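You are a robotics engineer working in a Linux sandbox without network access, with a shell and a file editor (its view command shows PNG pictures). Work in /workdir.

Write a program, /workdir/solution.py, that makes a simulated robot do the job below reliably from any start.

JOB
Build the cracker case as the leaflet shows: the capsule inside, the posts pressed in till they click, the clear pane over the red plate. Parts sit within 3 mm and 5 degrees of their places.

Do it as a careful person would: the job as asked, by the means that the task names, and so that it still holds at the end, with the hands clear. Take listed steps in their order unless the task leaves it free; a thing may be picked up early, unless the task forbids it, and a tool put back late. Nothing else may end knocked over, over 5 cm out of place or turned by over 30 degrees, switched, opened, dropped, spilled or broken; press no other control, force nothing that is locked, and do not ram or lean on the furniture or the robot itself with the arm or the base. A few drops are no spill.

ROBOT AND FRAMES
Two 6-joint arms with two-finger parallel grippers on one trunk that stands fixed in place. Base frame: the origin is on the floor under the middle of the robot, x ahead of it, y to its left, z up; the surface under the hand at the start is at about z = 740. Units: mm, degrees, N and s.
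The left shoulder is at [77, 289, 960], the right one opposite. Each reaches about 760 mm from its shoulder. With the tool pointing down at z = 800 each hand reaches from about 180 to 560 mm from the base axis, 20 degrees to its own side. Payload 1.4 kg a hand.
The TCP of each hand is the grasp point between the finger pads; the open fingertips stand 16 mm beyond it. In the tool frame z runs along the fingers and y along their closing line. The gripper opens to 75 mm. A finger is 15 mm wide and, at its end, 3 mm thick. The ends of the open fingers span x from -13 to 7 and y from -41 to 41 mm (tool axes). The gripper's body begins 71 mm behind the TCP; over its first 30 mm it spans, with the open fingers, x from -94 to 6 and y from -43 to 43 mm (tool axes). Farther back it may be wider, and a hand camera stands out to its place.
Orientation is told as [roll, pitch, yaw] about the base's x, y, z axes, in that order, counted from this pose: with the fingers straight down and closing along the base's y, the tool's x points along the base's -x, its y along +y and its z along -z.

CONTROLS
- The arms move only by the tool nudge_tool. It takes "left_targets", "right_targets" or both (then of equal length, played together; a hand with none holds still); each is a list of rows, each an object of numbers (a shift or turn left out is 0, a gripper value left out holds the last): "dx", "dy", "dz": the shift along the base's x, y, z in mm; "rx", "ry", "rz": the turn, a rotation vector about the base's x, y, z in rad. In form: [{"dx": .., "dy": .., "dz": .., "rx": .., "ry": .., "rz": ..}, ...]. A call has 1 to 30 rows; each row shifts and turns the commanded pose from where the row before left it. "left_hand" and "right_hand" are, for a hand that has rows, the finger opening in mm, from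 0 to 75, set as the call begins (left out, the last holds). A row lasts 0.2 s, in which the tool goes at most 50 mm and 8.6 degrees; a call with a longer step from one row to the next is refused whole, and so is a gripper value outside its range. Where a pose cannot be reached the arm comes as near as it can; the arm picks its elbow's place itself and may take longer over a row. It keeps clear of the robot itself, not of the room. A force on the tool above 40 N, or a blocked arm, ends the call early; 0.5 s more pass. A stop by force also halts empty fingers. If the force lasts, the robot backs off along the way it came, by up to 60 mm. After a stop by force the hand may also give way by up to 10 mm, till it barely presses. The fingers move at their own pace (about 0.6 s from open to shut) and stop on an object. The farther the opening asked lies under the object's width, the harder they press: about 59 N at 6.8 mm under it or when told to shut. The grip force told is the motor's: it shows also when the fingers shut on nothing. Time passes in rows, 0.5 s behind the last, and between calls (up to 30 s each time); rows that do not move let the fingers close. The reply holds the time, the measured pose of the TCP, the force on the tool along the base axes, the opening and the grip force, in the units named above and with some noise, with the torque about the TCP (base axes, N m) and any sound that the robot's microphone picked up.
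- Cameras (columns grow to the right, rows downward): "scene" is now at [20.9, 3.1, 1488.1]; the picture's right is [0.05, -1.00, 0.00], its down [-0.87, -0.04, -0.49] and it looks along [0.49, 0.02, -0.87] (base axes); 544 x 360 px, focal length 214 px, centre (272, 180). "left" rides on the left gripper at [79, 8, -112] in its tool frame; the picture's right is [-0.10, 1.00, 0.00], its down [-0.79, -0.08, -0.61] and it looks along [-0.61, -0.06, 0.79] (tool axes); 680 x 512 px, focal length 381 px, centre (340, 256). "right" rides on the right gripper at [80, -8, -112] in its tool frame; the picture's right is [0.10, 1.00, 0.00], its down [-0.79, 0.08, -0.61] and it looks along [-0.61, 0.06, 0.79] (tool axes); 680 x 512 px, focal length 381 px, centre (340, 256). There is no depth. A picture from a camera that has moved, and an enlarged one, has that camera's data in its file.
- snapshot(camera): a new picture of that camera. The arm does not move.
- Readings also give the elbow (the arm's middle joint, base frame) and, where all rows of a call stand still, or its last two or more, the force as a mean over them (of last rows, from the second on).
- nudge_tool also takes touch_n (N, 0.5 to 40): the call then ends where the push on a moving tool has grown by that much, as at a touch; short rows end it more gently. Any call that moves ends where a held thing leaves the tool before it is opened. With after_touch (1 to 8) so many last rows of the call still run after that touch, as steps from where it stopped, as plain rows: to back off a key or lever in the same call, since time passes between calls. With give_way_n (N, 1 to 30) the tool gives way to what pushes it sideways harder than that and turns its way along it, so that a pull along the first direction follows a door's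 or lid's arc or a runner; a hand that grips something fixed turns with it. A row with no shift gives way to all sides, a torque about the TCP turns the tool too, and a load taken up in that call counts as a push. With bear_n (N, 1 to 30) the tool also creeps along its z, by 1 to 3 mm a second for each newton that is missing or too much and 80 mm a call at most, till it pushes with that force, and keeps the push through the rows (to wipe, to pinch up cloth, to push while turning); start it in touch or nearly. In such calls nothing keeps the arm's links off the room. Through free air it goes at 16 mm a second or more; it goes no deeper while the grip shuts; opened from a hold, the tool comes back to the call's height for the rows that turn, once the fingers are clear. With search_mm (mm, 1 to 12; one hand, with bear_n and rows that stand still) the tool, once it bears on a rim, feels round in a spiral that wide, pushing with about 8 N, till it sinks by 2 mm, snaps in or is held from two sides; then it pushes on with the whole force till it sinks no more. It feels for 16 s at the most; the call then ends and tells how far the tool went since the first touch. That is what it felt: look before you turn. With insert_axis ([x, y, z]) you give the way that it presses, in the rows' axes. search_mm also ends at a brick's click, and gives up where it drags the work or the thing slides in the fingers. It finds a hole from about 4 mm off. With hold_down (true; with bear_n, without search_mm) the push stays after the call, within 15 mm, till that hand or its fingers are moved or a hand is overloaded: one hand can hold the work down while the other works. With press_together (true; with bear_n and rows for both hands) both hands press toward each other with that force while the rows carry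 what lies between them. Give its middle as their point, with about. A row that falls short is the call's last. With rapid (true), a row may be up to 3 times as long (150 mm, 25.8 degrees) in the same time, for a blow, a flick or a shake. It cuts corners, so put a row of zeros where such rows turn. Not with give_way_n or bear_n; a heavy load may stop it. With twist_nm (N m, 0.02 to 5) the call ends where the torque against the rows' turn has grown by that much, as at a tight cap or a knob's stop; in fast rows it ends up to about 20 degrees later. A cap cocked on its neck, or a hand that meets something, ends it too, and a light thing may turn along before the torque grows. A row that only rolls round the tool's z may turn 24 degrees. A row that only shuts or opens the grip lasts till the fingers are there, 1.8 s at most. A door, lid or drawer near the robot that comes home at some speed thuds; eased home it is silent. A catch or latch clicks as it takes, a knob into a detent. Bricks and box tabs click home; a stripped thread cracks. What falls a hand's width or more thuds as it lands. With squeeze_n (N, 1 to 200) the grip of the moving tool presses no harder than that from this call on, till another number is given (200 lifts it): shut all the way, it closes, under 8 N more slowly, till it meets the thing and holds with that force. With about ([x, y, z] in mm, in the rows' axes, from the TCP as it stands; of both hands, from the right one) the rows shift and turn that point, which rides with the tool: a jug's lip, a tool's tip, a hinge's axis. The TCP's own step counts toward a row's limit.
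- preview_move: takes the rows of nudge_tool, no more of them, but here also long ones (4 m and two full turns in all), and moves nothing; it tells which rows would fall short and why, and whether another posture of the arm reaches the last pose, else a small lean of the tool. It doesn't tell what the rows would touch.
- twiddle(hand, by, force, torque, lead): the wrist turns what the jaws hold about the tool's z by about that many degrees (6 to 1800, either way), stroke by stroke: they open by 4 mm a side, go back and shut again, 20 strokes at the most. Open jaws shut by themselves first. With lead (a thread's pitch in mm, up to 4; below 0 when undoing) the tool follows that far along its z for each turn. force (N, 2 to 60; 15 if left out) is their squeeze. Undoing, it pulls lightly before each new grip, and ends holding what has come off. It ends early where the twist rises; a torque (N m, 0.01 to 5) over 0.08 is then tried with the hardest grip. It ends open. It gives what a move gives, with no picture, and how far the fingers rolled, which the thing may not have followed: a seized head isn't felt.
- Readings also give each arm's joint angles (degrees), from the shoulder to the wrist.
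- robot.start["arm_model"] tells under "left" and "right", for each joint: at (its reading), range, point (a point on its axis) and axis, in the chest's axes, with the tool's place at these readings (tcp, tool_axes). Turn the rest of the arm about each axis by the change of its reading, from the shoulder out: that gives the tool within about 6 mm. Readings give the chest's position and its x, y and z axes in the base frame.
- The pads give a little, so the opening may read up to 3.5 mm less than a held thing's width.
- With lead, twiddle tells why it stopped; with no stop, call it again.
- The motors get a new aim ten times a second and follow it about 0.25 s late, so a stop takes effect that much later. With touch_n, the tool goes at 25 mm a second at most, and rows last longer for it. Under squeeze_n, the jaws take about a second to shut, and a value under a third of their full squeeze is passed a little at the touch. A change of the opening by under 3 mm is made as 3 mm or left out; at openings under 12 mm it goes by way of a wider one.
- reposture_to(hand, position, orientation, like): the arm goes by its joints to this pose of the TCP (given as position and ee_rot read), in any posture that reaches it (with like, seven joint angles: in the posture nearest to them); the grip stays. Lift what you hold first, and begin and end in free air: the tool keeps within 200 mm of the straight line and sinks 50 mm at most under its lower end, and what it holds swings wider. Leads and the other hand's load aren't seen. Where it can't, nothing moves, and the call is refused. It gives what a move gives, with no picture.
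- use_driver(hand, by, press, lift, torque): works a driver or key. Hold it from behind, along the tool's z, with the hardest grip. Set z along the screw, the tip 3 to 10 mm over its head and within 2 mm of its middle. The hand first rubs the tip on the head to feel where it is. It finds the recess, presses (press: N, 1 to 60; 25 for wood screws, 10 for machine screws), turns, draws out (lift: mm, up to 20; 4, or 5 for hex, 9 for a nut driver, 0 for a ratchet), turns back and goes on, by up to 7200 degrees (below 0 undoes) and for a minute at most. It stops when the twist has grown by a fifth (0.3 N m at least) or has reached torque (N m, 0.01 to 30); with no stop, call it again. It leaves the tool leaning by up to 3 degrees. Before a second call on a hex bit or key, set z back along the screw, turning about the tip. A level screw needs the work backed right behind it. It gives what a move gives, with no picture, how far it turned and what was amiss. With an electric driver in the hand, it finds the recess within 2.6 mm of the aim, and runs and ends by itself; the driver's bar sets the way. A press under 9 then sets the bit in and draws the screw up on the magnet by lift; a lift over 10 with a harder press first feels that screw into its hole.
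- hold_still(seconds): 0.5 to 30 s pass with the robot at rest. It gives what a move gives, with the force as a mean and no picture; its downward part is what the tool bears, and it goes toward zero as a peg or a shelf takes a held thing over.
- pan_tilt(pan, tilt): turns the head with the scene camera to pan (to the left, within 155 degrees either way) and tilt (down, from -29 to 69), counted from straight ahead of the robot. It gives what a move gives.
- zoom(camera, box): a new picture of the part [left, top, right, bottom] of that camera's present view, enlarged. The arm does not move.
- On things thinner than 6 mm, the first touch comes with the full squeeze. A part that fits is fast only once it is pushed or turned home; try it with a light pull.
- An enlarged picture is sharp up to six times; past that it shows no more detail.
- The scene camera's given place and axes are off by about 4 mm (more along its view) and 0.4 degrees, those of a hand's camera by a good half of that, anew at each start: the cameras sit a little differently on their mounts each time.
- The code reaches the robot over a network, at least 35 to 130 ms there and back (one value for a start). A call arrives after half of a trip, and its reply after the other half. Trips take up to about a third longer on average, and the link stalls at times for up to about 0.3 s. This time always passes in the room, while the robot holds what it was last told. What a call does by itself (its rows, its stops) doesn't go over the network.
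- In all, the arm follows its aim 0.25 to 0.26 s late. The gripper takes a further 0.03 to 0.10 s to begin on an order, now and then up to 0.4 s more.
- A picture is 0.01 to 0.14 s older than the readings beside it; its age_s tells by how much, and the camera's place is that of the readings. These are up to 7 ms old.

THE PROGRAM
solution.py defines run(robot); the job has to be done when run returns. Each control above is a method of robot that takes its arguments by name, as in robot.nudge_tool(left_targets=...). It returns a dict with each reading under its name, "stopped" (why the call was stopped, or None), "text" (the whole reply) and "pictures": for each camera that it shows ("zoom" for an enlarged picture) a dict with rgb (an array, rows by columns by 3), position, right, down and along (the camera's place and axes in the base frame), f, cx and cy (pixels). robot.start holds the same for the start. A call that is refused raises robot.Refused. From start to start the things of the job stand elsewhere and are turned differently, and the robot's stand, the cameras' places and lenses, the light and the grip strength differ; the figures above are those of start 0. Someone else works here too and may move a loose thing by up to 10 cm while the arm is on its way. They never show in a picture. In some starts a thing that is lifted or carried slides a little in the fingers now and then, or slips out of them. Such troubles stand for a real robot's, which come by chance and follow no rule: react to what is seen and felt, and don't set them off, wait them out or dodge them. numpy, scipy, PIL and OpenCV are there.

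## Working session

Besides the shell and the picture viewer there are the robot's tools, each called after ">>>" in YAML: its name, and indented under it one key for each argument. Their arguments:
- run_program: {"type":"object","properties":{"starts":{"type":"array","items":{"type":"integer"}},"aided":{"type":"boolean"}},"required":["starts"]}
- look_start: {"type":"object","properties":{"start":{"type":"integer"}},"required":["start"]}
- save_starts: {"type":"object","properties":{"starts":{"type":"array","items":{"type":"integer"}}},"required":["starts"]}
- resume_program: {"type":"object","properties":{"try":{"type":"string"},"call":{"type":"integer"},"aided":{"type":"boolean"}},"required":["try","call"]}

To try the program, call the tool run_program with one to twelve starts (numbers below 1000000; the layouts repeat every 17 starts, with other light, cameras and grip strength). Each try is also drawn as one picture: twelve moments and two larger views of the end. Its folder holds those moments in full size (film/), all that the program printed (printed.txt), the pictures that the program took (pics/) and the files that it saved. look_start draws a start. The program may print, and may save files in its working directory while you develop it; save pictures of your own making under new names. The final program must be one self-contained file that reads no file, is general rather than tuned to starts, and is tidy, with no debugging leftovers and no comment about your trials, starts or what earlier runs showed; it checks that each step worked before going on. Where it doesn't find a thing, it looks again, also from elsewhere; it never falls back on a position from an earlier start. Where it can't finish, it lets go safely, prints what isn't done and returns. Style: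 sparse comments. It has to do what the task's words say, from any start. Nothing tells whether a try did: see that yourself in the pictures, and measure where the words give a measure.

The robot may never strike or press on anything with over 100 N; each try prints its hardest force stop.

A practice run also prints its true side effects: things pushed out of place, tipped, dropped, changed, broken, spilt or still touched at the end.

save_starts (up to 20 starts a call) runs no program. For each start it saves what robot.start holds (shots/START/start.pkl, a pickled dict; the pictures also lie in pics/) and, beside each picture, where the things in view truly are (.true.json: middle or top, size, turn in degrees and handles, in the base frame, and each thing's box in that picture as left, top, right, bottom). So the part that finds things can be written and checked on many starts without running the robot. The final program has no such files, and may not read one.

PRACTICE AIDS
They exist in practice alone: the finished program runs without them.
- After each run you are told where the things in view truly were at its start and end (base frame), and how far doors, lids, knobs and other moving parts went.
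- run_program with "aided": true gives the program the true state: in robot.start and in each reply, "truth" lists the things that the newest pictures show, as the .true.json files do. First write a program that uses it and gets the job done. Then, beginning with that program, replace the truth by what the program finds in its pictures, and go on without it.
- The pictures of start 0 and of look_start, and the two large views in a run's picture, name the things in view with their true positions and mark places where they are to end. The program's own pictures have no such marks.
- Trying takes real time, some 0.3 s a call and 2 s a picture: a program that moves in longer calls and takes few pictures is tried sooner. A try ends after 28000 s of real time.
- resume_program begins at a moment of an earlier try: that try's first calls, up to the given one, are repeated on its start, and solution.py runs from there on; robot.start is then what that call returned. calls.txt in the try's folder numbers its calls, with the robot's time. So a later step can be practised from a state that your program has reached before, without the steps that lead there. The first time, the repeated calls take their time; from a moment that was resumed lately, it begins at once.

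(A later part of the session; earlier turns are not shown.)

>>> run_program:
  starts: [137,138,140,141,143,145,146,147,148,150,151,152]

```text
start 137: the program ran to its end; ended at 594 s after 330 calls; force stops 0; side effects: none; picture: runs/040_start137/film.png
truly, at the start (base frame, mm): case plinth middle [480.0, 73.0, 755.0], turned 123.0 degrees; blue pane middle [515.0, -189.0, 814.0], turned -96.0 degrees; blue pane middle [381.0, -175.0, 814.0], turned -96.0 degrees; blue pane middle [470.0, -184.0, 814.0], turned -96.0 degrees; clear pane middle [426.0, -179.0, 814.0], turned -96.0 degrees; drying capsule middle [267.0, -49.0, 756.0], turned 70.0 degrees; top frame middle [340.0, 306.0, 750.0], turned -92.0 degrees; case lid middle [548.0, 324.0, 758.0], turned 79.0 degrees; slotted post middle [282.0, -122.0, 820.0], turned -96.0 degrees; slotted post middle [277.0, -173.0, 820.0], turned -96.0 degrees; slotted post middle [271.0, -225.0, 820.0], turned -96.0 degrees; slotted post middle [266.0, -277.0, 820.0], turned -96.0 degrees; white cracker box left lid wing middle [285.0, -467.0, 741.0], turned to 0.0 degrees (shut 90.0, open 0.0); white cracker box left back ear middle [275.0, -571.0, 741.0], turned to 0.0 degrees (shut 90.0, open 0.0); white cracker box lid middle [395.0, -470.0, 741.0], turned to 0.0 degrees (shut 90.0, open 0.0); white cracker box lid flap middle [395.0, -374.0, 741.0], turned to 0.0 degrees (shut 90.0, open 0.0)
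truly, at the end (base frame, mm): case plinth middle [292.0, 23.0, 755.0], turned 91.0 degrees; blue pane middle [222.0, 22.0, 828.0], turned -89.0 degrees; top frame middle [291.0, 24.0, 892.0], turned -90.0 degrees; case lid middle [291.0, 24.0, 914.0], turned 1.0 degrees; slotted post middle [222.0, -47.0, 822.0], turned -89.0 degrees; slotted post middle [220.0, 93.0, 822.0], turned 1.0 degrees; white cracker box left lid wing middle [285.0, -467.0, 741.0], turned to 0.0 degrees (shut 90.0, open 0.0); white cracker box left back ear middle [275.0, -571.0, 741.0], turned to 0.0 degrees (shut 90.0, open 0.0); white cracker box lid middle [395.0, -470.0, 741.0], turned to 0.0 degrees (shut 90.0, open 0.0); white cracker box back wall middle [395.0, -571.0, 741.0], turned to -0.0 degrees (shut 90.0, open 0.0); white cracker box lid flap middle [395.0, -374.0, 741.0], turned to 0.0 degrees (shut 90.0, open 0.0); white cracker box left side middle [274.0, -677.0, 741.0], turned to 0.0 degrees (shut 90.0, open 0.0); white cracker box middle [395.0, -677.0, 741.0], turned 0.0 degrees; post holder middle [274.0, -199.0, 751.0], turned -96.0 degrees; white cracker box right lid wing middle [505.0, -467.0, 741.0], turned to 0.0 degrees (shut 90.0, open 0.0); white cracker box left front ear middle [274.0, -784.0, 741.0], turned to -0.0 degrees (shut 90.0, open 0.0)
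truly, parts that move: white cracker box left lid wing turns from 90 (shut) to 0 (open) degrees: 0 at the start, 0 to 0 on the way, 0 at the end; white cracker box left back ear turns from 90 (shut) to 0 (open) degrees: 0 at the start, 0 to 0 on the way, 0 at the end; white cracker box lid turns from 90 (shut) to 0 (open) degrees: 0 at the start, 0 to 0 on the way, 0 at the end; white cracker box lid flap turns from 90 (shut) to 0 (open) degrees: 0 at the start, 0 to 0 on the way, 0 at the end; white cracker box right lid wing turns from 90 (shut) to 0 (open) degrees: 0 at the start, 0 to 0 on the way, 0 at the end; white cracker box back wall turns from 90 (shut) to 0 (open) degrees: -0 at the start, -0 to -0 on the way, -0 at the end; white cracker box left side turns from 90 (shut) to 0 (open) degrees: 0 at the start, 0 to 0 on the way, 0 at the end; white cracker box left front ear turns from 90 (shut) to 0 (open) degrees: -0 at the start, -0 to -0 on the way, -0 at the end
The cracker case is built.

start 138: the program ran to its end; ended at 593 s after 342 calls; force stops 0; side effects: none; picture: runs/040_start138/film.png
truly, at the start (base frame, mm): case plinth middle [429.0, 35.0, 755.0], turned 7.0 degrees; blue pane middle [614.0, -299.0, 814.0], turned -100.0 degrees; blue pane middle [481.0, -275.0, 814.0], turned -100.0 degrees; blue pane middle [570.0, -291.0, 814.0], turned -100.0 degrees; clear pane middle [525.0, -283.0, 814.0], turned -100.0 degrees; drying capsule middle [521.0, -110.0, 756.0], turned -163.0 degrees; top frame middle [421.0, 277.0, 750.0], turned -85.0 degrees; case lid middle [691.0, 322.0, 758.0], turned -161.0 degrees; slotted post middle [373.0, -112.0, 820.0], turned -93.0 degrees; slotted post middle [370.0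, -164.0, 820.0], turned -93.0 degrees; slotted post middle [367.0, -216.0, 820.0], turned -93.0 degrees; slotted post middle [364.0, -268.0, 820.0], turned -93.0 degrees; white cracker box left lid wing middle [385.0, -517.0, 741.0], turned to 0.0 degrees (shut 90.0, open 0.0); white cracker box left back ear middle [375.0, -621.0, 741.0], turned to 0.0 degrees (shut 90.0, open 0.0); white cracker box lid flap middle [495.0, -424.0, 741.0], turned to 0.0 degrees (shut 90.0, open 0.0); white cracker box lid middle [495.0, -520.0, 741.0], turned to 0.0 degrees (shut 90.0, open 0.0)
truly, at the end (base frame, mm): case plinth middle [388.0, 13.0, 755.0], turned -2.0 degrees; blue pane middle [318.0, 18.0, 828.0], turned -93.0 degrees; top frame middle [387.0, 14.0, 892.0], turned -92.0 degrees; case lid middle [387.0, 14.0, 914.0], turned 179.0 degrees; slotted post middle [321.0, 87.0, 822.0], turned -92.0 degrees; slotted post middle [315.0, -53.0, 822.0], turned -92.0 degrees; white cracker box left lid wing middle [385.0, -517.0, 741.0], turned to 0.0 degrees (shut 90.0, open 0.0); white cracker box left back ear middle [375.0, -621.0, 741.0], turned to 0.0 degrees (shut 90.0, open 0.0); white cracker box lid flap middle [495.0, -424.0, 741.0], turned to 0.0 degrees (shut 90.0, open 0.0); white cracker box lid middle [495.0, -520.0, 741.0], turned to 0.0 degrees (shut 90.0, open 0.0); post holder middle [368.0, -190.0, 751.0], turned -93.0 degrees; white cracker box left side middle [374.0, -727.0, 741.0], turned to 0.0 degrees (shut 90.0, open 0.0); white cracker box back wall middle [495.0, -621.0, 741.0], turned to -0.0 degrees (shut 90.0, open 0.0); pane holder middle [509.0, -283.0, 757.0], turned -110.0 degrees
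truly, parts that move: white cracker box left lid wing turns from 90 (shut) to 0 (open) degrees: 0 at the start, 0 to 0 on the way, 0 at the end; white cracker box left back ear turns from 90 (shut) to 0 (open) degrees: 0 at the start, 0 to 0 on the way, 0 at the end; white cracker box lid flap turns from 90 (shut) to 0 (open) degrees: 0 at the start, 0 to 0 on the way, 0 at the end; white cracker box lid turns from 90 (shut) to 0 (open) degrees: 0 at the start, 0 to 0 on the way, 0 at the end; white cracker box right lid wing turns from 90 (shut) to 0 (open) degrees: 0 at the start, 0 to 0 on the way, 0 at the end; white cracker box left side turns from 90 (shut) to 0 (open) degrees: 0 at the start, 0 to 0 on the way, 0 at the end; white cracker box back wall turns from 90 (shut) to 0 (open) degrees: -0 at the start, -0 to -0 on the way, -0 at the end
The cracker case is built.

start 140: the program ran to its end; ended at 687 s after 394 calls; force stops 0; side effects: none; picture: runs/040_start140/film.png
truly, at the start (base frame, mm): case plinth middle [446.0, -100.0, 755.0], turned -98.0 degrees; blue pane middle [598.0, -308.0, 814.0], turned -78.0 degrees; blue pane middle [466.0, -336.0, 814.0], turned -78.0 degrees; blue pane middle [554.0, -317.0, 814.0], turned -78.0 degrees; clear pane middle [510.0, -327.0, 814.0], turned -78.0 degrees; drying capsule middle [640.0, -56.0, 756.0], turned -75.0 degrees; top frame middle [419.0, 123.0, 750.0], turned -93.0 degrees; case lid middle [621.0, 181.0, 758.0], turned -177.0 degrees; slotted post middle [304.0, -247.0, 820.0], turned -90.0 degrees; slotted post middle [304.0, -299.0, 820.0], turned -90.0 degrees; slotted post middle [304.0, -351.0, 820.0], turned -90.0 degrees; slotted post middle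 [304.0, -403.0, 820.0], turned -90.0 degrees; post holder middle [304.0, -325.0, 751.0], turned -90.0 degrees; pane holder middle [532.0, -322.0, 757.0], turned -78.0 degrees; white cracker box lid flap middle [445.0, -524.0, 741.0], turned to 0.0 degrees (shut 90.0, open 0.0); white cracker box left lid wing middle [335.0, -617.0, 741.0], turned to 0.0 degrees (shut 90.0, open 0.0)
truly, at the end (base frame, mm): case plinth middle [345.0, -110.0, 755.0], turned -99.0 degrees; blue pane middle [415.0, -121.0, 828.0], turned 81.0 degrees; blue pane middle [335.0, -179.0, 828.0], turned -9.0 degrees; clear pane middle [276.0, -100.0, 828.0], turned 81.0 degrees; drying capsule middle [346.0, -110.0, 780.0], turned -141.0 degrees; top frame middle [345.0, -110.0, 892.0], turned -99.0 degrees; case lid middle [346.0, -109.0, 914.0], turned 171.0 degrees; slotted post middle [266.0, -168.0, 822.0], turned -8.0 degrees; slotted post middle [287.0, -30.0, 822.0], turned 82.0 degrees; slotted post middle [404.0, -190.0, 822.0], turned -8.0 degrees; post holder middle [303.0, -325.0, 751.0], turned -90.0 degrees; white cracker box left lid wing middle [335.0, -617.0, 741.0], turned to 0.0 degrees (shut 90.0, open 0.0); white cracker box lid flap middle [445.0, -524.0, 741.0], turned to 0.0 degrees (shut 90.0, open 0.0); white cracker box left back ear middle [325.0, -721.0, 741.0], turned to 0.0 degrees (shut 90.0, open 0.0); white cracker box lid middle [445.0, -620.0, 741.0], turned to 0.0 degrees (shut 90.0, open 0.0); pane holder middle [493.0, -329.0, 757.0], turned -74.0 degrees
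truly, parts that move: white cracker box lid flap turns from 90 (shut) to 0 (open) degrees: 0 at the start, 0 to 0 on the way, 0 at the end; white cracker box left lid wing turns from 90 (shut) to 0 (open) degrees: 0 at the start, 0 to 0 on the way, 0 at the end; white cracker box lid turns from 90 (shut) to 0 (open) degrees: 0 at the start, 0 to 0 on the way, 0 at the end; white cracker box left back ear turns from 90 (shut) to 0 (open) degrees: 0 at the start, 0 to 0 on the way, 0 at the end; white cracker box right lid wing turns from 90 (shut) to 0 (open) degrees: 0 at the start, 0 to 0 on the way, 0 at the end
Mishap: the lid is not seen where it was
Mishap: the left arm was stopped: stopped in row 6 (left hand): the held thing left the tool; the commanded pose is now the measured one
The cracker case is built.

start 141: the program ran to its end; ended at 606 s after 341 calls; force stops 0; side effects: none; picture: runs/040_start141/film.png
truly, at the start (base frame, mm): case plinth middle [459.0, 31.0, 755.0], turned 29.0 degrees; blue pane middle [558.0, -215.0, 814.0], turned -107.0 degrees; blue pane middle [429.0, -177.0, 814.0], turned -107.0 degrees; blue pane middle [515.0, -202.0, 814.0], turned -107.0 degrees; clear pane middle [472.0, -189.0, 814.0], turned -107.0 degrees; drying capsule middle [289.0, 11.0, 756.0], turned 139.0 degrees; top frame middle [322.0, 326.0, 750.0], turned 98.0 degrees; case lid middle [508.0, 364.0, 758.0], turned -171.0 degrees; slotted post middle [310.0, -146.0, 820.0], turned -78.0 degrees; slotted post middle [320.0, -197.0, 820.0], turned -78.0 degrees; slotted post middle [331.0, -248.0, 820.0], turned -78.0 degrees; slotted post middle [342.0, -299.0, 820.0], turned -78.0 degrees; white cracker box left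 lid wing middle [285.0, -467.0, 741.0], turned to 0.0 degrees (shut 90.0, open 0.0); white cracker box left back ear middle [275.0, -571.0, 741.0], turned to 0.0 degrees (shut 90.0, open 0.0); white cracker box lid middle [395.0, -470.0, 741.0], turned to 0.0 degrees (shut 90.0, open 0.0); white cracker box lid flap middle [395.0, -374.0, 741.0], turned to 0.0 degrees (shut 90.0, open 0.0)
truly, at the end (base frame, mm): case plinth middle [302.0, -12.0, 755.0], turned 8.0 degrees; blue pane middle [232.0, -22.0, 828.0], turned -82.0 degrees; top frame middle [302.0, -11.0, 892.0], turned 98.0 degrees; case lid middle [302.0, -10.0, 914.0], turned 98.0 degrees; slotted post middle [242.0, -91.0, 822.0], turned -172.0 degrees; slotted post middle [222.0, 48.0, 822.0], turned -81.0 degrees; white cracker box left lid wing middle [285.0, -467.0, 741.0], turned to 0.0 degrees (shut 90.0, open 0.0); white cracker box left back ear middle [275.0, -571.0, 741.0], turned to 0.0 degrees (shut 90.0, open 0.0); white cracker box lid middle [395.0, -470.0, 741.0], turned to 0.0 degrees (shut 90.0, open 0.0); white cracker box left side middle [275.0, -677.0, 741.0], turned to 0.0 degrees (shut 90.0, open 0.0); white cracker box lid flap middle [395.0, -374.0, 741.0], turned to 0.0 degrees (shut 90.0, open 0.0); white cracker box back wall middle [395.0, -571.0, 741.0], turned to -0.0 degrees (shut 90.0, open 0.0); post holder middle [325.0, -223.0, 751.0], turned -78.0 degrees; white cracker box middle [395.0, -677.0, 741.0], turned 0.0 degrees; white cracker box right lid wing middle [506.0, -467.0, 741.0], turned to 0.0 degrees (shut 90.0, open 0.0); white cracker box left front ear middle [275.0, -784.0, 741.0], turned to -0.0 degrees (shut 90.0, open 0.0)
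truly, parts that move: white cracker box left lid wing turns from 90 (shut) to 0 (open) degrees: 0 at the start, 0 to 0 on the way, 0 at the end; white cracker box left back ear turns from 90 (shut) to 0 (open) degrees: 0 at the start, 0 to 0 on the way, 0 at the end; white cracker box lid turns from 90 (shut) to 0 (open) degrees: 0 at the start, 0 to 0 on the way, 0 at the end; white cracker box lid flap turns from 90 (shut) to 0 (open) degrees: 0 at the start, 0 to 0 on the way, 0 at the end; white cracker box left side turns from 90 (shut) to 0 (open) degrees: 0 at the start, 0 to 0 on the way, 0 at the end; white cracker box right lid wing turns from 90 (shut) to 0 (open) degrees: 0 at the start, 0 to 0 on the way, 0 at the end; white cracker box back wall turns from 90 (shut) to 0 (open) degrees: -0 at the start, -0 to -0 on the way, -0 at the end; white cracker box left front ear turns from 90 (shut) to 0 (open) degrees: -0 at the start, -0 to -0 on the way, -0 at the end
The cracker case is built.

start 143: the program ran to its end; ended at 585 s after 319 calls; force stops 0; side effects: none; picture: runs/040_start143/film.png
truly, at the start (base frame, mm): case plinth middle [456.0, -104.0, 755.0], turned 99.0 degrees; blue pane middle [514.0, -291.0, 814.0], turned -86.0 degrees; blue pane middle [379.0, -301.0, 814.0], turned -86.0 degrees; blue pane middle [469.0, -294.0, 814.0], turned -86.0 degrees; clear pane middle [424.0, -298.0, 814.0], turned -86.0 degrees; drying capsule middle [275.0, -128.0, 756.0], turned 166.0 degrees; top frame middle [315.0, 173.0, 750.0], turned -93.0 degrees; case lid middle [605.0, 178.0, 758.0], turned -98.0 degrees; slotted post middle [298.0, -264.0, 820.0], turned -103.0 degrees; slotted post middle [286.0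, -315.0, 820.0], turned -103.0 degrees; slotted post middle [275.0, -366.0, 820.0], turned -103.0 degrees; slotted post middle [263.0, -417.0, 820.0], turned -103.0 degrees; post holder middle [281.0, -340.0, 751.0], turned -103.0 degrees; pane holder middle [446.0, -296.0, 757.0], turned -86.0 degrees; white cracker box lid flap middle [395.0, -524.0, 741.0], turned to 0.0 degrees (shut 90.0, open 0.0); white cracker box lid middle [395.0, -620.0, 741.0], turned to 0.0 degrees (shut 90.0, open 0.0)
truly, at the end (base frame, mm): case plinth middle [296.0, -113.0, 755.0], turned 87.0 degrees; blue pane middle [225.0, -109.0, 828.0], turned 87.0 degrees; drying capsule middle [294.0, -113.0, 780.0], turned -145.0 degrees; top frame middle [294.0, -113.0, 892.0], turned -93.0 degrees; case lid middle [295.0, -114.0, 914.0], turned 177.0 degrees; slotted post middle [221.0, -179.0, 822.0], turned -93.0 degrees; slotted post middle [229.0, -39.0, 822.0], turned 87.0 degrees; post holder middle [280.0, -340.0, 751.0], turned -103.0 degrees; white cracker box left lid wing middle [285.0, -617.0, 741.0], turned to 0.0 degrees (shut 90.0, open 0.0); white cracker box lid flap middle [395.0, -524.0, 741.0], turned to 0.0 degrees (shut 90.0, open 0.0); white cracker box lid middle [395.0, -620.0, 741.0], turned to 0.0 degrees (shut 90.0, open 0.0); white cracker box left back ear middle [275.0, -721.0, 741.0], turned to 0.0 degrees (shut 90.0, open 0.0); pane holder middle [447.0, -296.0, 757.0], turned -86.0 degrees; white cracker box back wall middle [395.0, -721.0, 741.0], turned to -0.0 degrees (shut 90.0, open 0.0)
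truly, parts that move: white cracker box lid flap turns from 90 (shut) to 0 (open) degrees: 0 at the start, 0 to 0 on the way, 0 at the end; white cracker box lid turns from 90 (shut) to 0 (open) degrees: 0 at the start, 0 to 0 on the way, 0 at the end; white cracker box left lid wing turns from 90 (shut) to 0 (open) degrees: 0 at the start, 0 to 0 on the way, 0 at the end; white cracker box left back ear turns from 90 (shut) to 0 (open) degrees: 0 at the start, 0 to 0 on the way, 0 at the end; white cracker box back wall turns from 90 (shut) to 0 (open) degrees: -0 at the start, -0 to -0 on the way, -0 at the end
The cracker case is built.

start 145: the program ran to its end; ended at 614 s after 350 calls; force stops 0; side effects: none; picture: runs/040_start145/film.png
truly, at the start (base frame, mm): case plinth middle [512.0, -98.0, 755.0], turned -79.0 degrees; blue pane middle [556.0, -399.0, 814.0], turned -111.0 degrees; blue pane middle [430.0, -350.0, 814.0], turned -111.0 degrees; blue pane middle [514.0, -382.0, 814.0], turned -111.0 degrees; clear pane middle [472.0, -366.0, 814.0], turned -111.0 degrees; drying capsule middle [576.0, 52.0, 756.0], turned -23.0 degrees; top frame middle [374.0, 124.0, 750.0], turned -83.0 degrees; case lid middle [654.0, 166.0, 758.0], turned -96.0 degrees; slotted post middle [321.0, -218.0, 820.0], turned -89.0 degrees; slotted post middle [322.0, -270.0, 820.0], turned -89.0 degrees; slotted post middle [323.0, -322.0, 820.0], turned -89.0 degrees; slotted post middle [325.0, -374.0, 820.0], turned -89.0 degrees; white cracker box left lid wing middle [335.0, -617.0, 741.0], turned to 0.0 degrees (shut 90.0, open 0.0); post holder middle [323.0, -296.0, 751.0], turned -89.0 degrees; white cracker box lid flap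 middle [445.0, -524.0, 741.0], turned to 0.0 degrees (shut 90.0, open 0.0); white cracker box left back ear middle [325.0, -721.0, 741.0], turned to 0.0 degrees (shut 90.0, open 0.0)
truly, at the end (base frame, mm): case plinth middle [345.0, -91.0, 755.0], turned -95.0 degrees; clear pane middle [276.0, -86.0, 828.0], turned -95.0 degrees; drying capsule middle [345.0, -91.0, 780.0], turned -50.0 degrees; top frame middle [345.0, -91.0, 892.0], turned -94.0 degrees; case lid middle [346.0, -92.0, 914.0], turned -94.0 degrees; slotted post middle [282.0, -16.0, 822.0], turned 85.0 degrees; slotted post middle [270.0, -155.0, 822.0], turned -4.0 degrees; post holder middle [322.0, -296.0, 751.0], turned -89.0 degrees; white cracker box left lid wing middle [335.0, -617.0, 741.0], turned to 0.0 degrees (shut 90.0, open 0.0); white cracker box lid flap middle [445.0, -524.0, 741.0], turned to 0.0 degrees (shut 90.0, open 0.0); pane holder middle [467.0, -364.0, 757.0], turned -111.0 degrees; white cracker box lid middle [445.0, -620.0, 741.0], turned to 0.0 degrees (shut 90.0, open 0.0); white cracker box left back ear middle [325.0, -721.0, 741.0], turned to 0.0 degrees (shut 90.0, open 0.0); white cracker box back wall middle [445.0, -721.0, 741.0], turned to -0.0 degrees (shut 90.0, open 0.0)
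truly, parts that move: white cracker box left lid wing turns from 90 (shut) to 0 (open) degrees: 0 at the start, 0 to 0 on the way, 0 at the end; white cracker box lid flap turns from 90 (shut) to 0 (open) degrees: 0 at the start, 0 to 0 on the way, 0 at the end; white cracker box left back ear turns from 90 (shut) to 0 (open) degrees: 0 at the start, 0 to 0 on the way, 0 at the end; white cracker box lid turns from 90 (shut) to 0 (open) degrees: 0 at the start, 0 to 0 on the way, 0 at the end; white cracker box right lid wing turns from 90 (shut) to 0 (open) degrees: 0 at the start, 0 to 0 on the way, 0 at the end; white cracker box back wall turns from 90 (shut) to 0 (open) degrees: -0 at the start, -0 to -0 on the way, -0 at the end
The cracker case is built.

start 146: the program ran to its end; ended at 622 s after 368 calls; force stops 0; side effects: none; picture: runs/040_start146/film.png
truly, at the start (base frame, mm): case plinth middle [548.0, -128.0, 755.0], turned -6.0 degrees; blue pane middle [622.0, -342.0, 814.0], turned -64.0 degrees; blue pane middle [501.0, -402.0, 814.0], turned -64.0 degrees; blue pane middle [582.0, -362.0, 814.0], turned -64.0 degrees; clear pane middle [542.0, -382.0, 814.0], turned -64.0 degrees; drying capsule middle [378.0, -81.0, 756.0], turned -67.0 degrees; top frame middle [435.0, 172.0, 750.0], turned -168.0 degrees; case lid middle [630.0, 95.0, 758.0], turned 156.0 degrees; slotted post middle [373.0, -261.0, 820.0], turned -88.0 degrees; slotted post middle [375.0, -313.0, 820.0], turned -88.0 degrees; slotted post middle [377.0, -365.0, 820.0], turned -88.0 degrees; slotted post middle [379.0, -417.0, 820.0], turned -88.0 degrees; white cracker box left lid wing middle [385.0, -617.0, 741.0], turned to 0.0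 degrees (shut 90.0, open 0.0); post holder middle [376.0, -339.0, 751.0], turned -88.0 degrees; white cracker box left back ear middle [375.0, -721.0, 741.0], turned to 0.0 degrees (shut 90.0, open 0.0); white cracker box lid flap middle [495.0, -524.0, 741.0], turned to 0.0 degrees (shut 90.0, open 0.0)
truly, at the end (base frame, mm): case plinth middle [406.0, -116.0, 755.0], turned -10.0 degrees; blue pane middle [476.0, -128.0, 828.0], turned 80.0 degrees; blue pane middle [337.0, -105.0, 828.0], turned 80.0 degrees; clear pane middle [394.0, -184.0, 828.0], turned -9.0 degrees; drying capsule middle [406.0, -115.0, 780.0], turned -119.0 degrees; top frame middle [406.0, -115.0, 892.0], turned 170.0 degrees; case lid middle [406.0, -115.0, 914.0], turned 80.0 degrees; slotted post middle [326.0, -173.0, 822.0], turned 171.0 degrees; slotted post middle [464.0, -196.0, 822.0], turned -9.0 degrees; slotted post middle [349.0, -35.0, 822.0], turned 81.0 degrees; post holder middle [375.0, -339.0, 751.0], turned -88.0 degrees; white cracker box left lid wing middle [385.0, -617.0, 741.0], turned to 0.0 degrees (shut 90.0, open 0.0); white cracker box lid flap middle [495.0, -524.0, 741.0], turned to 0.0 degrees (shut 90.0, open 0.0); white cracker box left back ear middle [375.0, -721.0, 741.0], turned to 0.0 degrees (shut 90.0, open 0.0); pane holder middle [527.0, -390.0, 757.0], turned -55.0 degrees; white cracker box lid middle [495.0, -620.0, 741.0], turned to 0.0 degrees (shut 90.0, open 0.0)
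truly, parts that move: white cracker box left lid wing turns from 90 (shut) to 0 (open) degrees: 0 at the start, 0 to 0 on the way, 0 at the end; white cracker box left back ear turns from 90 (shut) to 0 (open) degrees: 0 at the start, 0 to 0 on the way, 0 at the end; white cracker box lid flap turns from 90 (shut) to 0 (open) degrees: 0 at the start, 0 to 0 on the way, 0 at the end; white cracker box lid turns from 90 (shut) to 0 (open) degrees: 0 at the start, 0 to 0 on the way, 0 at the end; white cracker box right lid wing turns from 90 (shut) to 0 (open) degrees: 0 at the start, 0 to 0 on the way, 0 at the end
Mishap: the fingers did not close on the lid
The cracker case is built.

start 147: the program ran to its end; ended at 553 s after 316 calls; force stops 0; side effects: none; picture: runs/040_start147/film.png
truly, at the start (base frame, mm): case plinth middle [351.0, 48.0, 755.0], turned -166.0 degrees; blue pane middle [543.0, -225.0, 814.0], turned -104.0 degrees; blue pane middle [411.0, -193.0, 814.0], turned -104.0 degrees; blue pane middle [499.0, -214.0, 814.0], turned -104.0 degrees; clear pane middle [455.0, -203.0, 814.0], turned -104.0 degrees; drying capsule middle [550.0, -35.0, 756.0], turned -137.0 degrees; top frame middle [388.0, 282.0, 750.0], turned -93.0 degrees; case lid middle [581.0, 298.0, 758.0], turned -74.0 degrees; slotted post middle [299.0, -116.0, 820.0], turned -89.0 degrees; slotted post middle [300.0, -168.0, 820.0], turned -89.0 degrees; slotted post middle [301.0, -220.0, 820.0], turned -89.0 degrees; slotted post middle [302.0, -272.0, 820.0], turned -89.0 degrees; white cracker box left lid wing middle [285.0, -517.0, 741.0], turned to 0.0 degrees (shut 90.0, open 0.0); white cracker box lid flap middle [395.0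, -424.0, 741.0], turned to 0.0 degrees (shut 90.0, open 0.0); white cracker box lid middle [395.0, -520.0, 741.0], turned to 0.0 degrees (shut 90.0, open 0.0); white cracker box left back ear middle [275.0, -621.0, 741.0], turned to 0.0 degrees (shut 90.0, open 0.0)
truly, at the end (base frame, mm): case plinth middle [284.0, 19.0, 755.0], turned -175.0 degrees; blue pane middle [215.0, 13.0, 828.0], turned -86.0 degrees; top frame middle [285.0, 19.0, 892.0], turned -85.0 degrees; case lid middle [284.0, 19.0, 914.0], turned -175.0 degrees; slotted post middle [221.0, -57.0, 822.0], turned -175.0 degrees; slotted post middle [209.0, 82.0, 822.0], turned -85.0 degrees; white cracker box left lid wing middle [285.0, -517.0, 741.0], turned to 0.0 degrees (shut 90.0, open 0.0); white cracker box left back ear middle [275.0, -621.0, 741.0], turned to 0.0 degrees (shut 90.0, open 0.0); white cracker box lid flap middle [395.0, -424.0, 741.0], turned to 0.0 degrees (shut 90.0, open 0.0); white cracker box lid middle [395.0, -520.0, 741.0], turned to 0.0 degrees (shut 90.0, open 0.0); white cracker box back wall middle [395.0, -621.0, 741.0], turned to -0.0 degrees (shut 90.0, open 0.0); white cracker box left side middle [275.0, -727.0, 741.0], turned to 0.0 degrees (shut 90.0, open 0.0); post holder middle [300.0, -194.0, 751.0], turned -89.0 degrees; white cracker box right lid wing middle [506.0, -517.0, 741.0], turned to 0.0 degrees (shut 90.0, open 0.0); white cracker box middle [395.0, -727.0, 741.0], turned 0.0 degrees
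truly, parts that move: white cracker box left lid wing turns from 90 (shut) to 0 (open) degrees: 0 at the start, 0 to 0 on the way, 0 at the end; white cracker box lid flap turns from 90 (shut) to 0 (open) degrees: 0 at the start, 0 to 0 on the way, 0 at the end; white cracker box lid turns from 90 (shut) to 0 (open) degrees: 0 at the start, 0 to 0 on the way, 0 at the end; white cracker box left back ear turns from 90 (shut) to 0 (open) degrees: 0 at the start, 0 to 0 on the way, 0 at the end; white cracker box right lid wing turns from 90 (shut) to 0 (open) degrees: 0 at the start, 0 to 0 on the way, 0 at the end; white cracker box back wall turns from 90 (shut) to 0 (open) degrees: -0 at the start, -0 to -0 on the way, -0 at the end; white cracker box left side turns from 90 (shut) to 0 (open) degrees: 0 at the start, 0 to 0 on the way, 0 at the end
The cracker case is built.

start 148: the program ran to its end; ended at 610 s after 358 calls; force stops 0; side effects: none; picture: runs/040_start148/film.png
truly, at the start (base frame, mm): case plinth middle [544.0, -53.0, 755.0], turned 83.0 degrees; blue pane middle [592.0, -329.0, 814.0], turned -90.0 degrees; blue pane middle [457.0, -328.0, 814.0], turned -90.0 degrees; blue pane middle [547.0, -329.0, 814.0], turned -90.0 degrees; clear pane middle [502.0, -329.0, 814.0], turned -90.0 degrees; drying capsule middle [365.0, -122.0, 756.0], turned 170.0 degrees; top frame middle [432.0, 231.0, 750.0], turned -179.0 degrees; case lid middle [722.0, 264.0, 758.0], turned -88.0 degrees; slotted post middle [353.0, -206.0, 820.0], turned -79.0 degrees; slotted post middle [363.0, -257.0, 820.0], turned -79.0 degrees; slotted post middle [373.0, -308.0, 820.0], turned -79.0 degrees; slotted post middle [382.0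, -359.0, 820.0], turned -79.0 degrees; white cracker box left lid wing middle [385.0, -567.0, 741.0], turned to 0.0 degrees (shut 90.0, open 0.0); white cracker box left back ear middle [375.0, -671.0, 741.0], turned to 0.0 degrees (shut 90.0, open 0.0); post holder middle [368.0, -282.0, 751.0], turned -79.0 degrees; white cracker box lid flap middle [495.0, -474.0, 741.0], turned to 0.0 degrees (shut 90.0, open 0.0)
truly, at the end (base frame, mm): case plinth middle [402.0, -68.0, 755.0], turned 83.0 degrees; blue pane middle [331.0, -59.0, 828.0], turned 83.0 degrees; top frame middle [401.0, -68.0, 892.0], turned 173.0 degrees; case lid middle [402.0, -67.0, 914.0], turned -97.0 degrees; slotted post middle [323.0, -129.0, 822.0], turned 173.0 degrees; slotted post middle [340.0, 10.0, 822.0], turned -97.0 degrees; white cracker box left lid wing middle [385.0, -567.0, 741.0], turned to 0.0 degrees (shut 90.0, open 0.0); post holder middle [367.0, -282.0, 751.0], turned -79.0 degrees; white cracker box left back ear middle [375.0, -671.0, 741.0], turned to 0.0 degrees (shut 90.0, open 0.0); white cracker box lid flap middle [495.0, -474.0, 741.0], turned to 0.0 degrees (shut 90.0, open 0.0); white cracker box lid middle [495.0, -570.0, 741.0], turned to 0.0 degrees (shut 90.0, open 0.0); pane holder middle [513.0, -328.0, 757.0], turned -71.0 degrees; white cracker box back wall middle [495.0, -671.0, 741.0], turned to -0.0 degrees (shut 90.0, open 0.0); white cracker box left side middle [374.0, -777.0, 741.0], turned to 0.0 degrees (shut 90.0, open 0.0)
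truly, parts that move: white cracker box left lid wing turns from 90 (shut) to 0 (open) degrees: 0 at the start, 0 to 0 on the way, 0 at the end; white cracker box left back ear turns from 90 (shut) to 0 (open) degrees: 0 at the start, 0 to 0 on the way, 0 at the end; white cracker box lid flap turns from 90 (shut) to 0 (open) degrees: 0 at the start, 0 to 0 on the way, 0 at the end; white cracker box lid turns from 90 (shut) to 0 (open) degrees: 0 at the start, 0 to 0 on the way, 0 at the end; white cracker box right lid wing turns from 90 (shut) to 0 (open) degrees: 0 at the start, 0 to 0 on the way, 0 at the end; white cracker box back wall turns from 90 (shut) to 0 (open) degrees: -0 at the start, -0 to -0 on the way, -0 at the end; white cracker box left side turns from 90 (shut) to 0 (open) degrees: 0 at the start, 0 to 0 on the way, 0 at the end
The cracker case is built.

start 150: the program ran to its end; ended at 606 s after 351 calls; force stops 0; side effects: none; picture: runs/040_start150/film.png
truly, at the start (base frame, mm): case plinth middle [475.0, -39.0, 755.0], turned -89.0 degrees; blue pane middle [598.0, -260.0, 814.0], turned -81.0 degrees; blue pane middle [465.0, -280.0, 814.0], turned -81.0 degrees; blue pane middle [554.0, -267.0, 814.0], turned -81.0 degrees; clear pane middle [509.0, -273.0, 814.0], turned -81.0 degrees; drying capsule middle [320.0, -75.0, 756.0], turned 8.0 degrees; top frame middle [398.0, 204.0, 750.0], turned -82.0 degrees; case lid middle [617.0, 165.0, 758.0], turned -148.0 degrees; slotted post middle [363.0, -216.0, 820.0], turned -96.0 degrees; slotted post middle [358.0, -268.0, 820.0], turned -96.0 degrees; slotted post middle [352.0, -320.0, 820.0], turned -96.0 degrees; slotted post middle [347.0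, -371.0, 820.0], turned -96.0 degrees; post holder middle [355.0, -294.0, 751.0], turned -96.0 degrees; pane holder middle [532.0, -270.0, 757.0], turned -81.0 degrees; white cracker box lid flap middle [445.0, -474.0, 741.0], turned to 0.0 degrees (shut 90.0, open 0.0); white cracker box left lid wing middle [335.0, -567.0, 741.0], turned to 0.0 degrees (shut 90.0, open 0.0)
truly, at the end (base frame, mm): case plinth middle [340.0, -75.0, 755.0], turned -92.0 degrees; clear pane middle [270.0, -74.0, 828.0], turned 88.0 degrees; drying capsule middle [341.0, -75.0, 780.0], turned -76.0 degrees; top frame middle [341.0, -75.0, 892.0], turned -91.0 degrees; case lid middle [341.0, -74.0, 914.0], turned 179.0 degrees; slotted post middle [268.0, -143.0, 822.0], turned -1.0 degrees; slotted post middle [272.0, -3.0, 822.0], turned 89.0 degrees; white cracker box left lid wing middle [335.0, -567.0, 741.0], turned to 0.0 degrees (shut 90.0, open 0.0); post holder middle [354.0, -294.0, 751.0], turned -96.0 degrees; white cracker box lid flap middle [445.0, -474.0, 741.0], turned to 0.0 degrees (shut 90.0, open 0.0); white cracker box left back ear middle [325.0, -671.0, 741.0], turned to 0.0 degrees (shut 90.0, open 0.0); white cracker box lid middle [445.0, -570.0, 741.0], turned to 0.0 degrees (shut 90.0, open 0.0); white cracker box back wall middle [445.0, -671.0, 741.0], turned to -0.0 degrees (shut 90.0, open 0.0); pane holder middle [503.0, -272.0, 757.0], turned -68.0 degrees; white cracker box left side middle [324.0, -777.0, 741.0], turned to 0.0 degrees (shut 90.0, open 0.0)
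truly, parts that move: white cracker box lid flap turns from 90 (shut) to 0 (open) degrees: 0 at the start, 0 to 0 on the way, 0 at the end; white cracker box left lid wing turns from 90 (shut) to 0 (open) degrees: 0 at the start, 0 to 0 on the way, 0 at the end; white cracker box lid turns from 90 (shut) to 0 (open) degrees: 0 at the start, 0 to 0 on the way, 0 at the end; white cracker box left back ear turns from 90 (shut) to 0 (open) degrees: 0 at the start, 0 to 0 on the way, 0 at the end; white cracker box right lid wing turns from 90 (shut) to 0 (open) degrees: 0 at the start, 0 to 0 on the way, 0 at the end; white cracker box back wall turns from 90 (shut) to 0 (open) degrees: -0 at the start, -0 to -0 on the way, -0 at the end; white cracker box left side turns from 90 (shut) to 0 (open) degrees: 0 at the start, 0 to 0 on the way, 0 at the end
The cracker case is built.

start 151: the simulator could not run this start; take another

start 152: the program ran to its end; ended at 593 s after 352 calls; force stops 0; side effects: none; picture: runs/040_start152/film.png
truly, at the start (base frame, mm): case plinth middle [452.0, 83.0, 755.0], turned 103.0 degrees; blue pane middle [535.0, -123.0, 814.0], turned -85.0 degrees; blue pane middle [400.0, -134.0, 814.0], turned -85.0 degrees; blue pane middle [490.0, -127.0, 814.0], turned -85.0 degrees; clear pane middle [445.0, -130.0, 814.0], turned -85.0 degrees; drying capsule middle [280.0, 135.0, 756.0], turned -161.0 degrees; top frame middle [321.0, 319.0, 750.0], turned -97.0 degrees; case lid middle [504.0, 379.0, 758.0], turned -175.0 degrees; slotted post middle [295.0, -86.0, 820.0], turned -104.0 degrees; slotted post middle [282.0, -136.0, 820.0], turned -104.0 degrees; slotted post middle [270.0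, -187.0, 820.0], turned -104.0 degrees; slotted post middle [257.0, -237.0, 820.0], turned -104.0 degrees; white cracker box left lid wing middle [285.0, -417.0, 741.0], turned to 0.0 degrees (shut 90.0, open 0.0); white cracker box left back ear middle [275.0, -521.0, 741.0], turned to 0.0 degrees (shut 90.0, open 0.0); white cracker box lid middle [395.0, -420.0, 741.0], turned to 0.0 degrees (shut 90.0, open 0.0); white cracker box back wall middle [395.0, -521.0, 741.0], turned to -0.0 degrees (shut 90.0, open 0.0)
truly, at the end (base frame, mm): case plinth middle [304.0, 73.0, 755.0], turned 100.0 degrees; blue pane middle [235.0, 60.0, 828.0], turned -80.0 degrees; top frame middle [304.0, 74.0, 892.0], turned -80.0 degrees; case lid middle [304.0, 74.0, 914.0], turned 100.0 degrees; slotted post middle [247.0, -8.0, 822.0], turned -79.0 degrees; slotted post middle [222.0, 129.0, 822.0], turned -79.0 degrees; white cracker box left back ear middle [275.0, -521.0, 741.0], turned to 0.0 degrees (shut 90.0, open 0.0); white cracker box left lid wing middle [285.0, -417.0, 741.0], turned to 0.0 degrees (shut 90.0, open 0.0); white cracker box left side middle [275.0, -627.0, 741.0], turned to 0.0 degrees (shut 90.0, open 0.0); white cracker box lid middle [395.0, -420.0, 741.0], turned to 0.0 degrees (shut 90.0, open 0.0); white cracker box back wall middle [395.0, -521.0, 741.0], turned to -0.0 degrees (shut 90.0, open 0.0); white cracker box lid flap middle [395.0, -324.0, 741.0], turned to 0.0 degrees (shut 90.0, open 0.0); white cracker box middle [395.0, -627.0, 741.0], turned 0.0 degrees; white cracker box left front ear middle [275.0, -734.0, 741.0], turned to -0.0 degrees (shut 90.0, open 0.0); post holder middle [276.0, -161.0, 751.0], turned -104.0 degrees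; white cracker box right lid wing middle [506.0, -417.0, 741.0], turned to 0.0 degrees (shut 90.0, open 0.0)
truly, parts that move: white cracker box left lid wing turns from 90 (shut) to 0 (open) degrees: 0 at the start, 0 to 0 on the way, 0 at the end; white cracker box left back ear turns from 90 (shut) to 0 (open) degrees: 0 at the start, 0 to 0 on the way, 0 at the end; white cracker box lid turns from 90 (shut) to 0 (open) degrees: 0 at the start, 0 to 0 on the way, 0 at the end; white cracker box back wall turns from 90 (shut) to 0 (open) degrees: -0 at the start, -0 to -0 on the way, -0 at the end; white cracker box left side turns from 90 (shut) to 0 (open) degrees: 0 at the start, 0 to 0 on the way, 0 at the end; white cracker box lid flap turns from 90 (shut) to 0 (open) degrees: 0 at the start, 0 to 0 on the way, 0 at the end; white cracker box left front ear turns from 90 (shut) to 0 (open) degrees: -0 at the start, -0 to -0 on the way, -0 at the end; white cracker box right lid wing turns from 90 (shut) to 0 (open) degrees: 0 at the start, 0 to 0 on the way, 0 at the end
Mishap: the top frame is not seen where it was
The cracker case is built.
```

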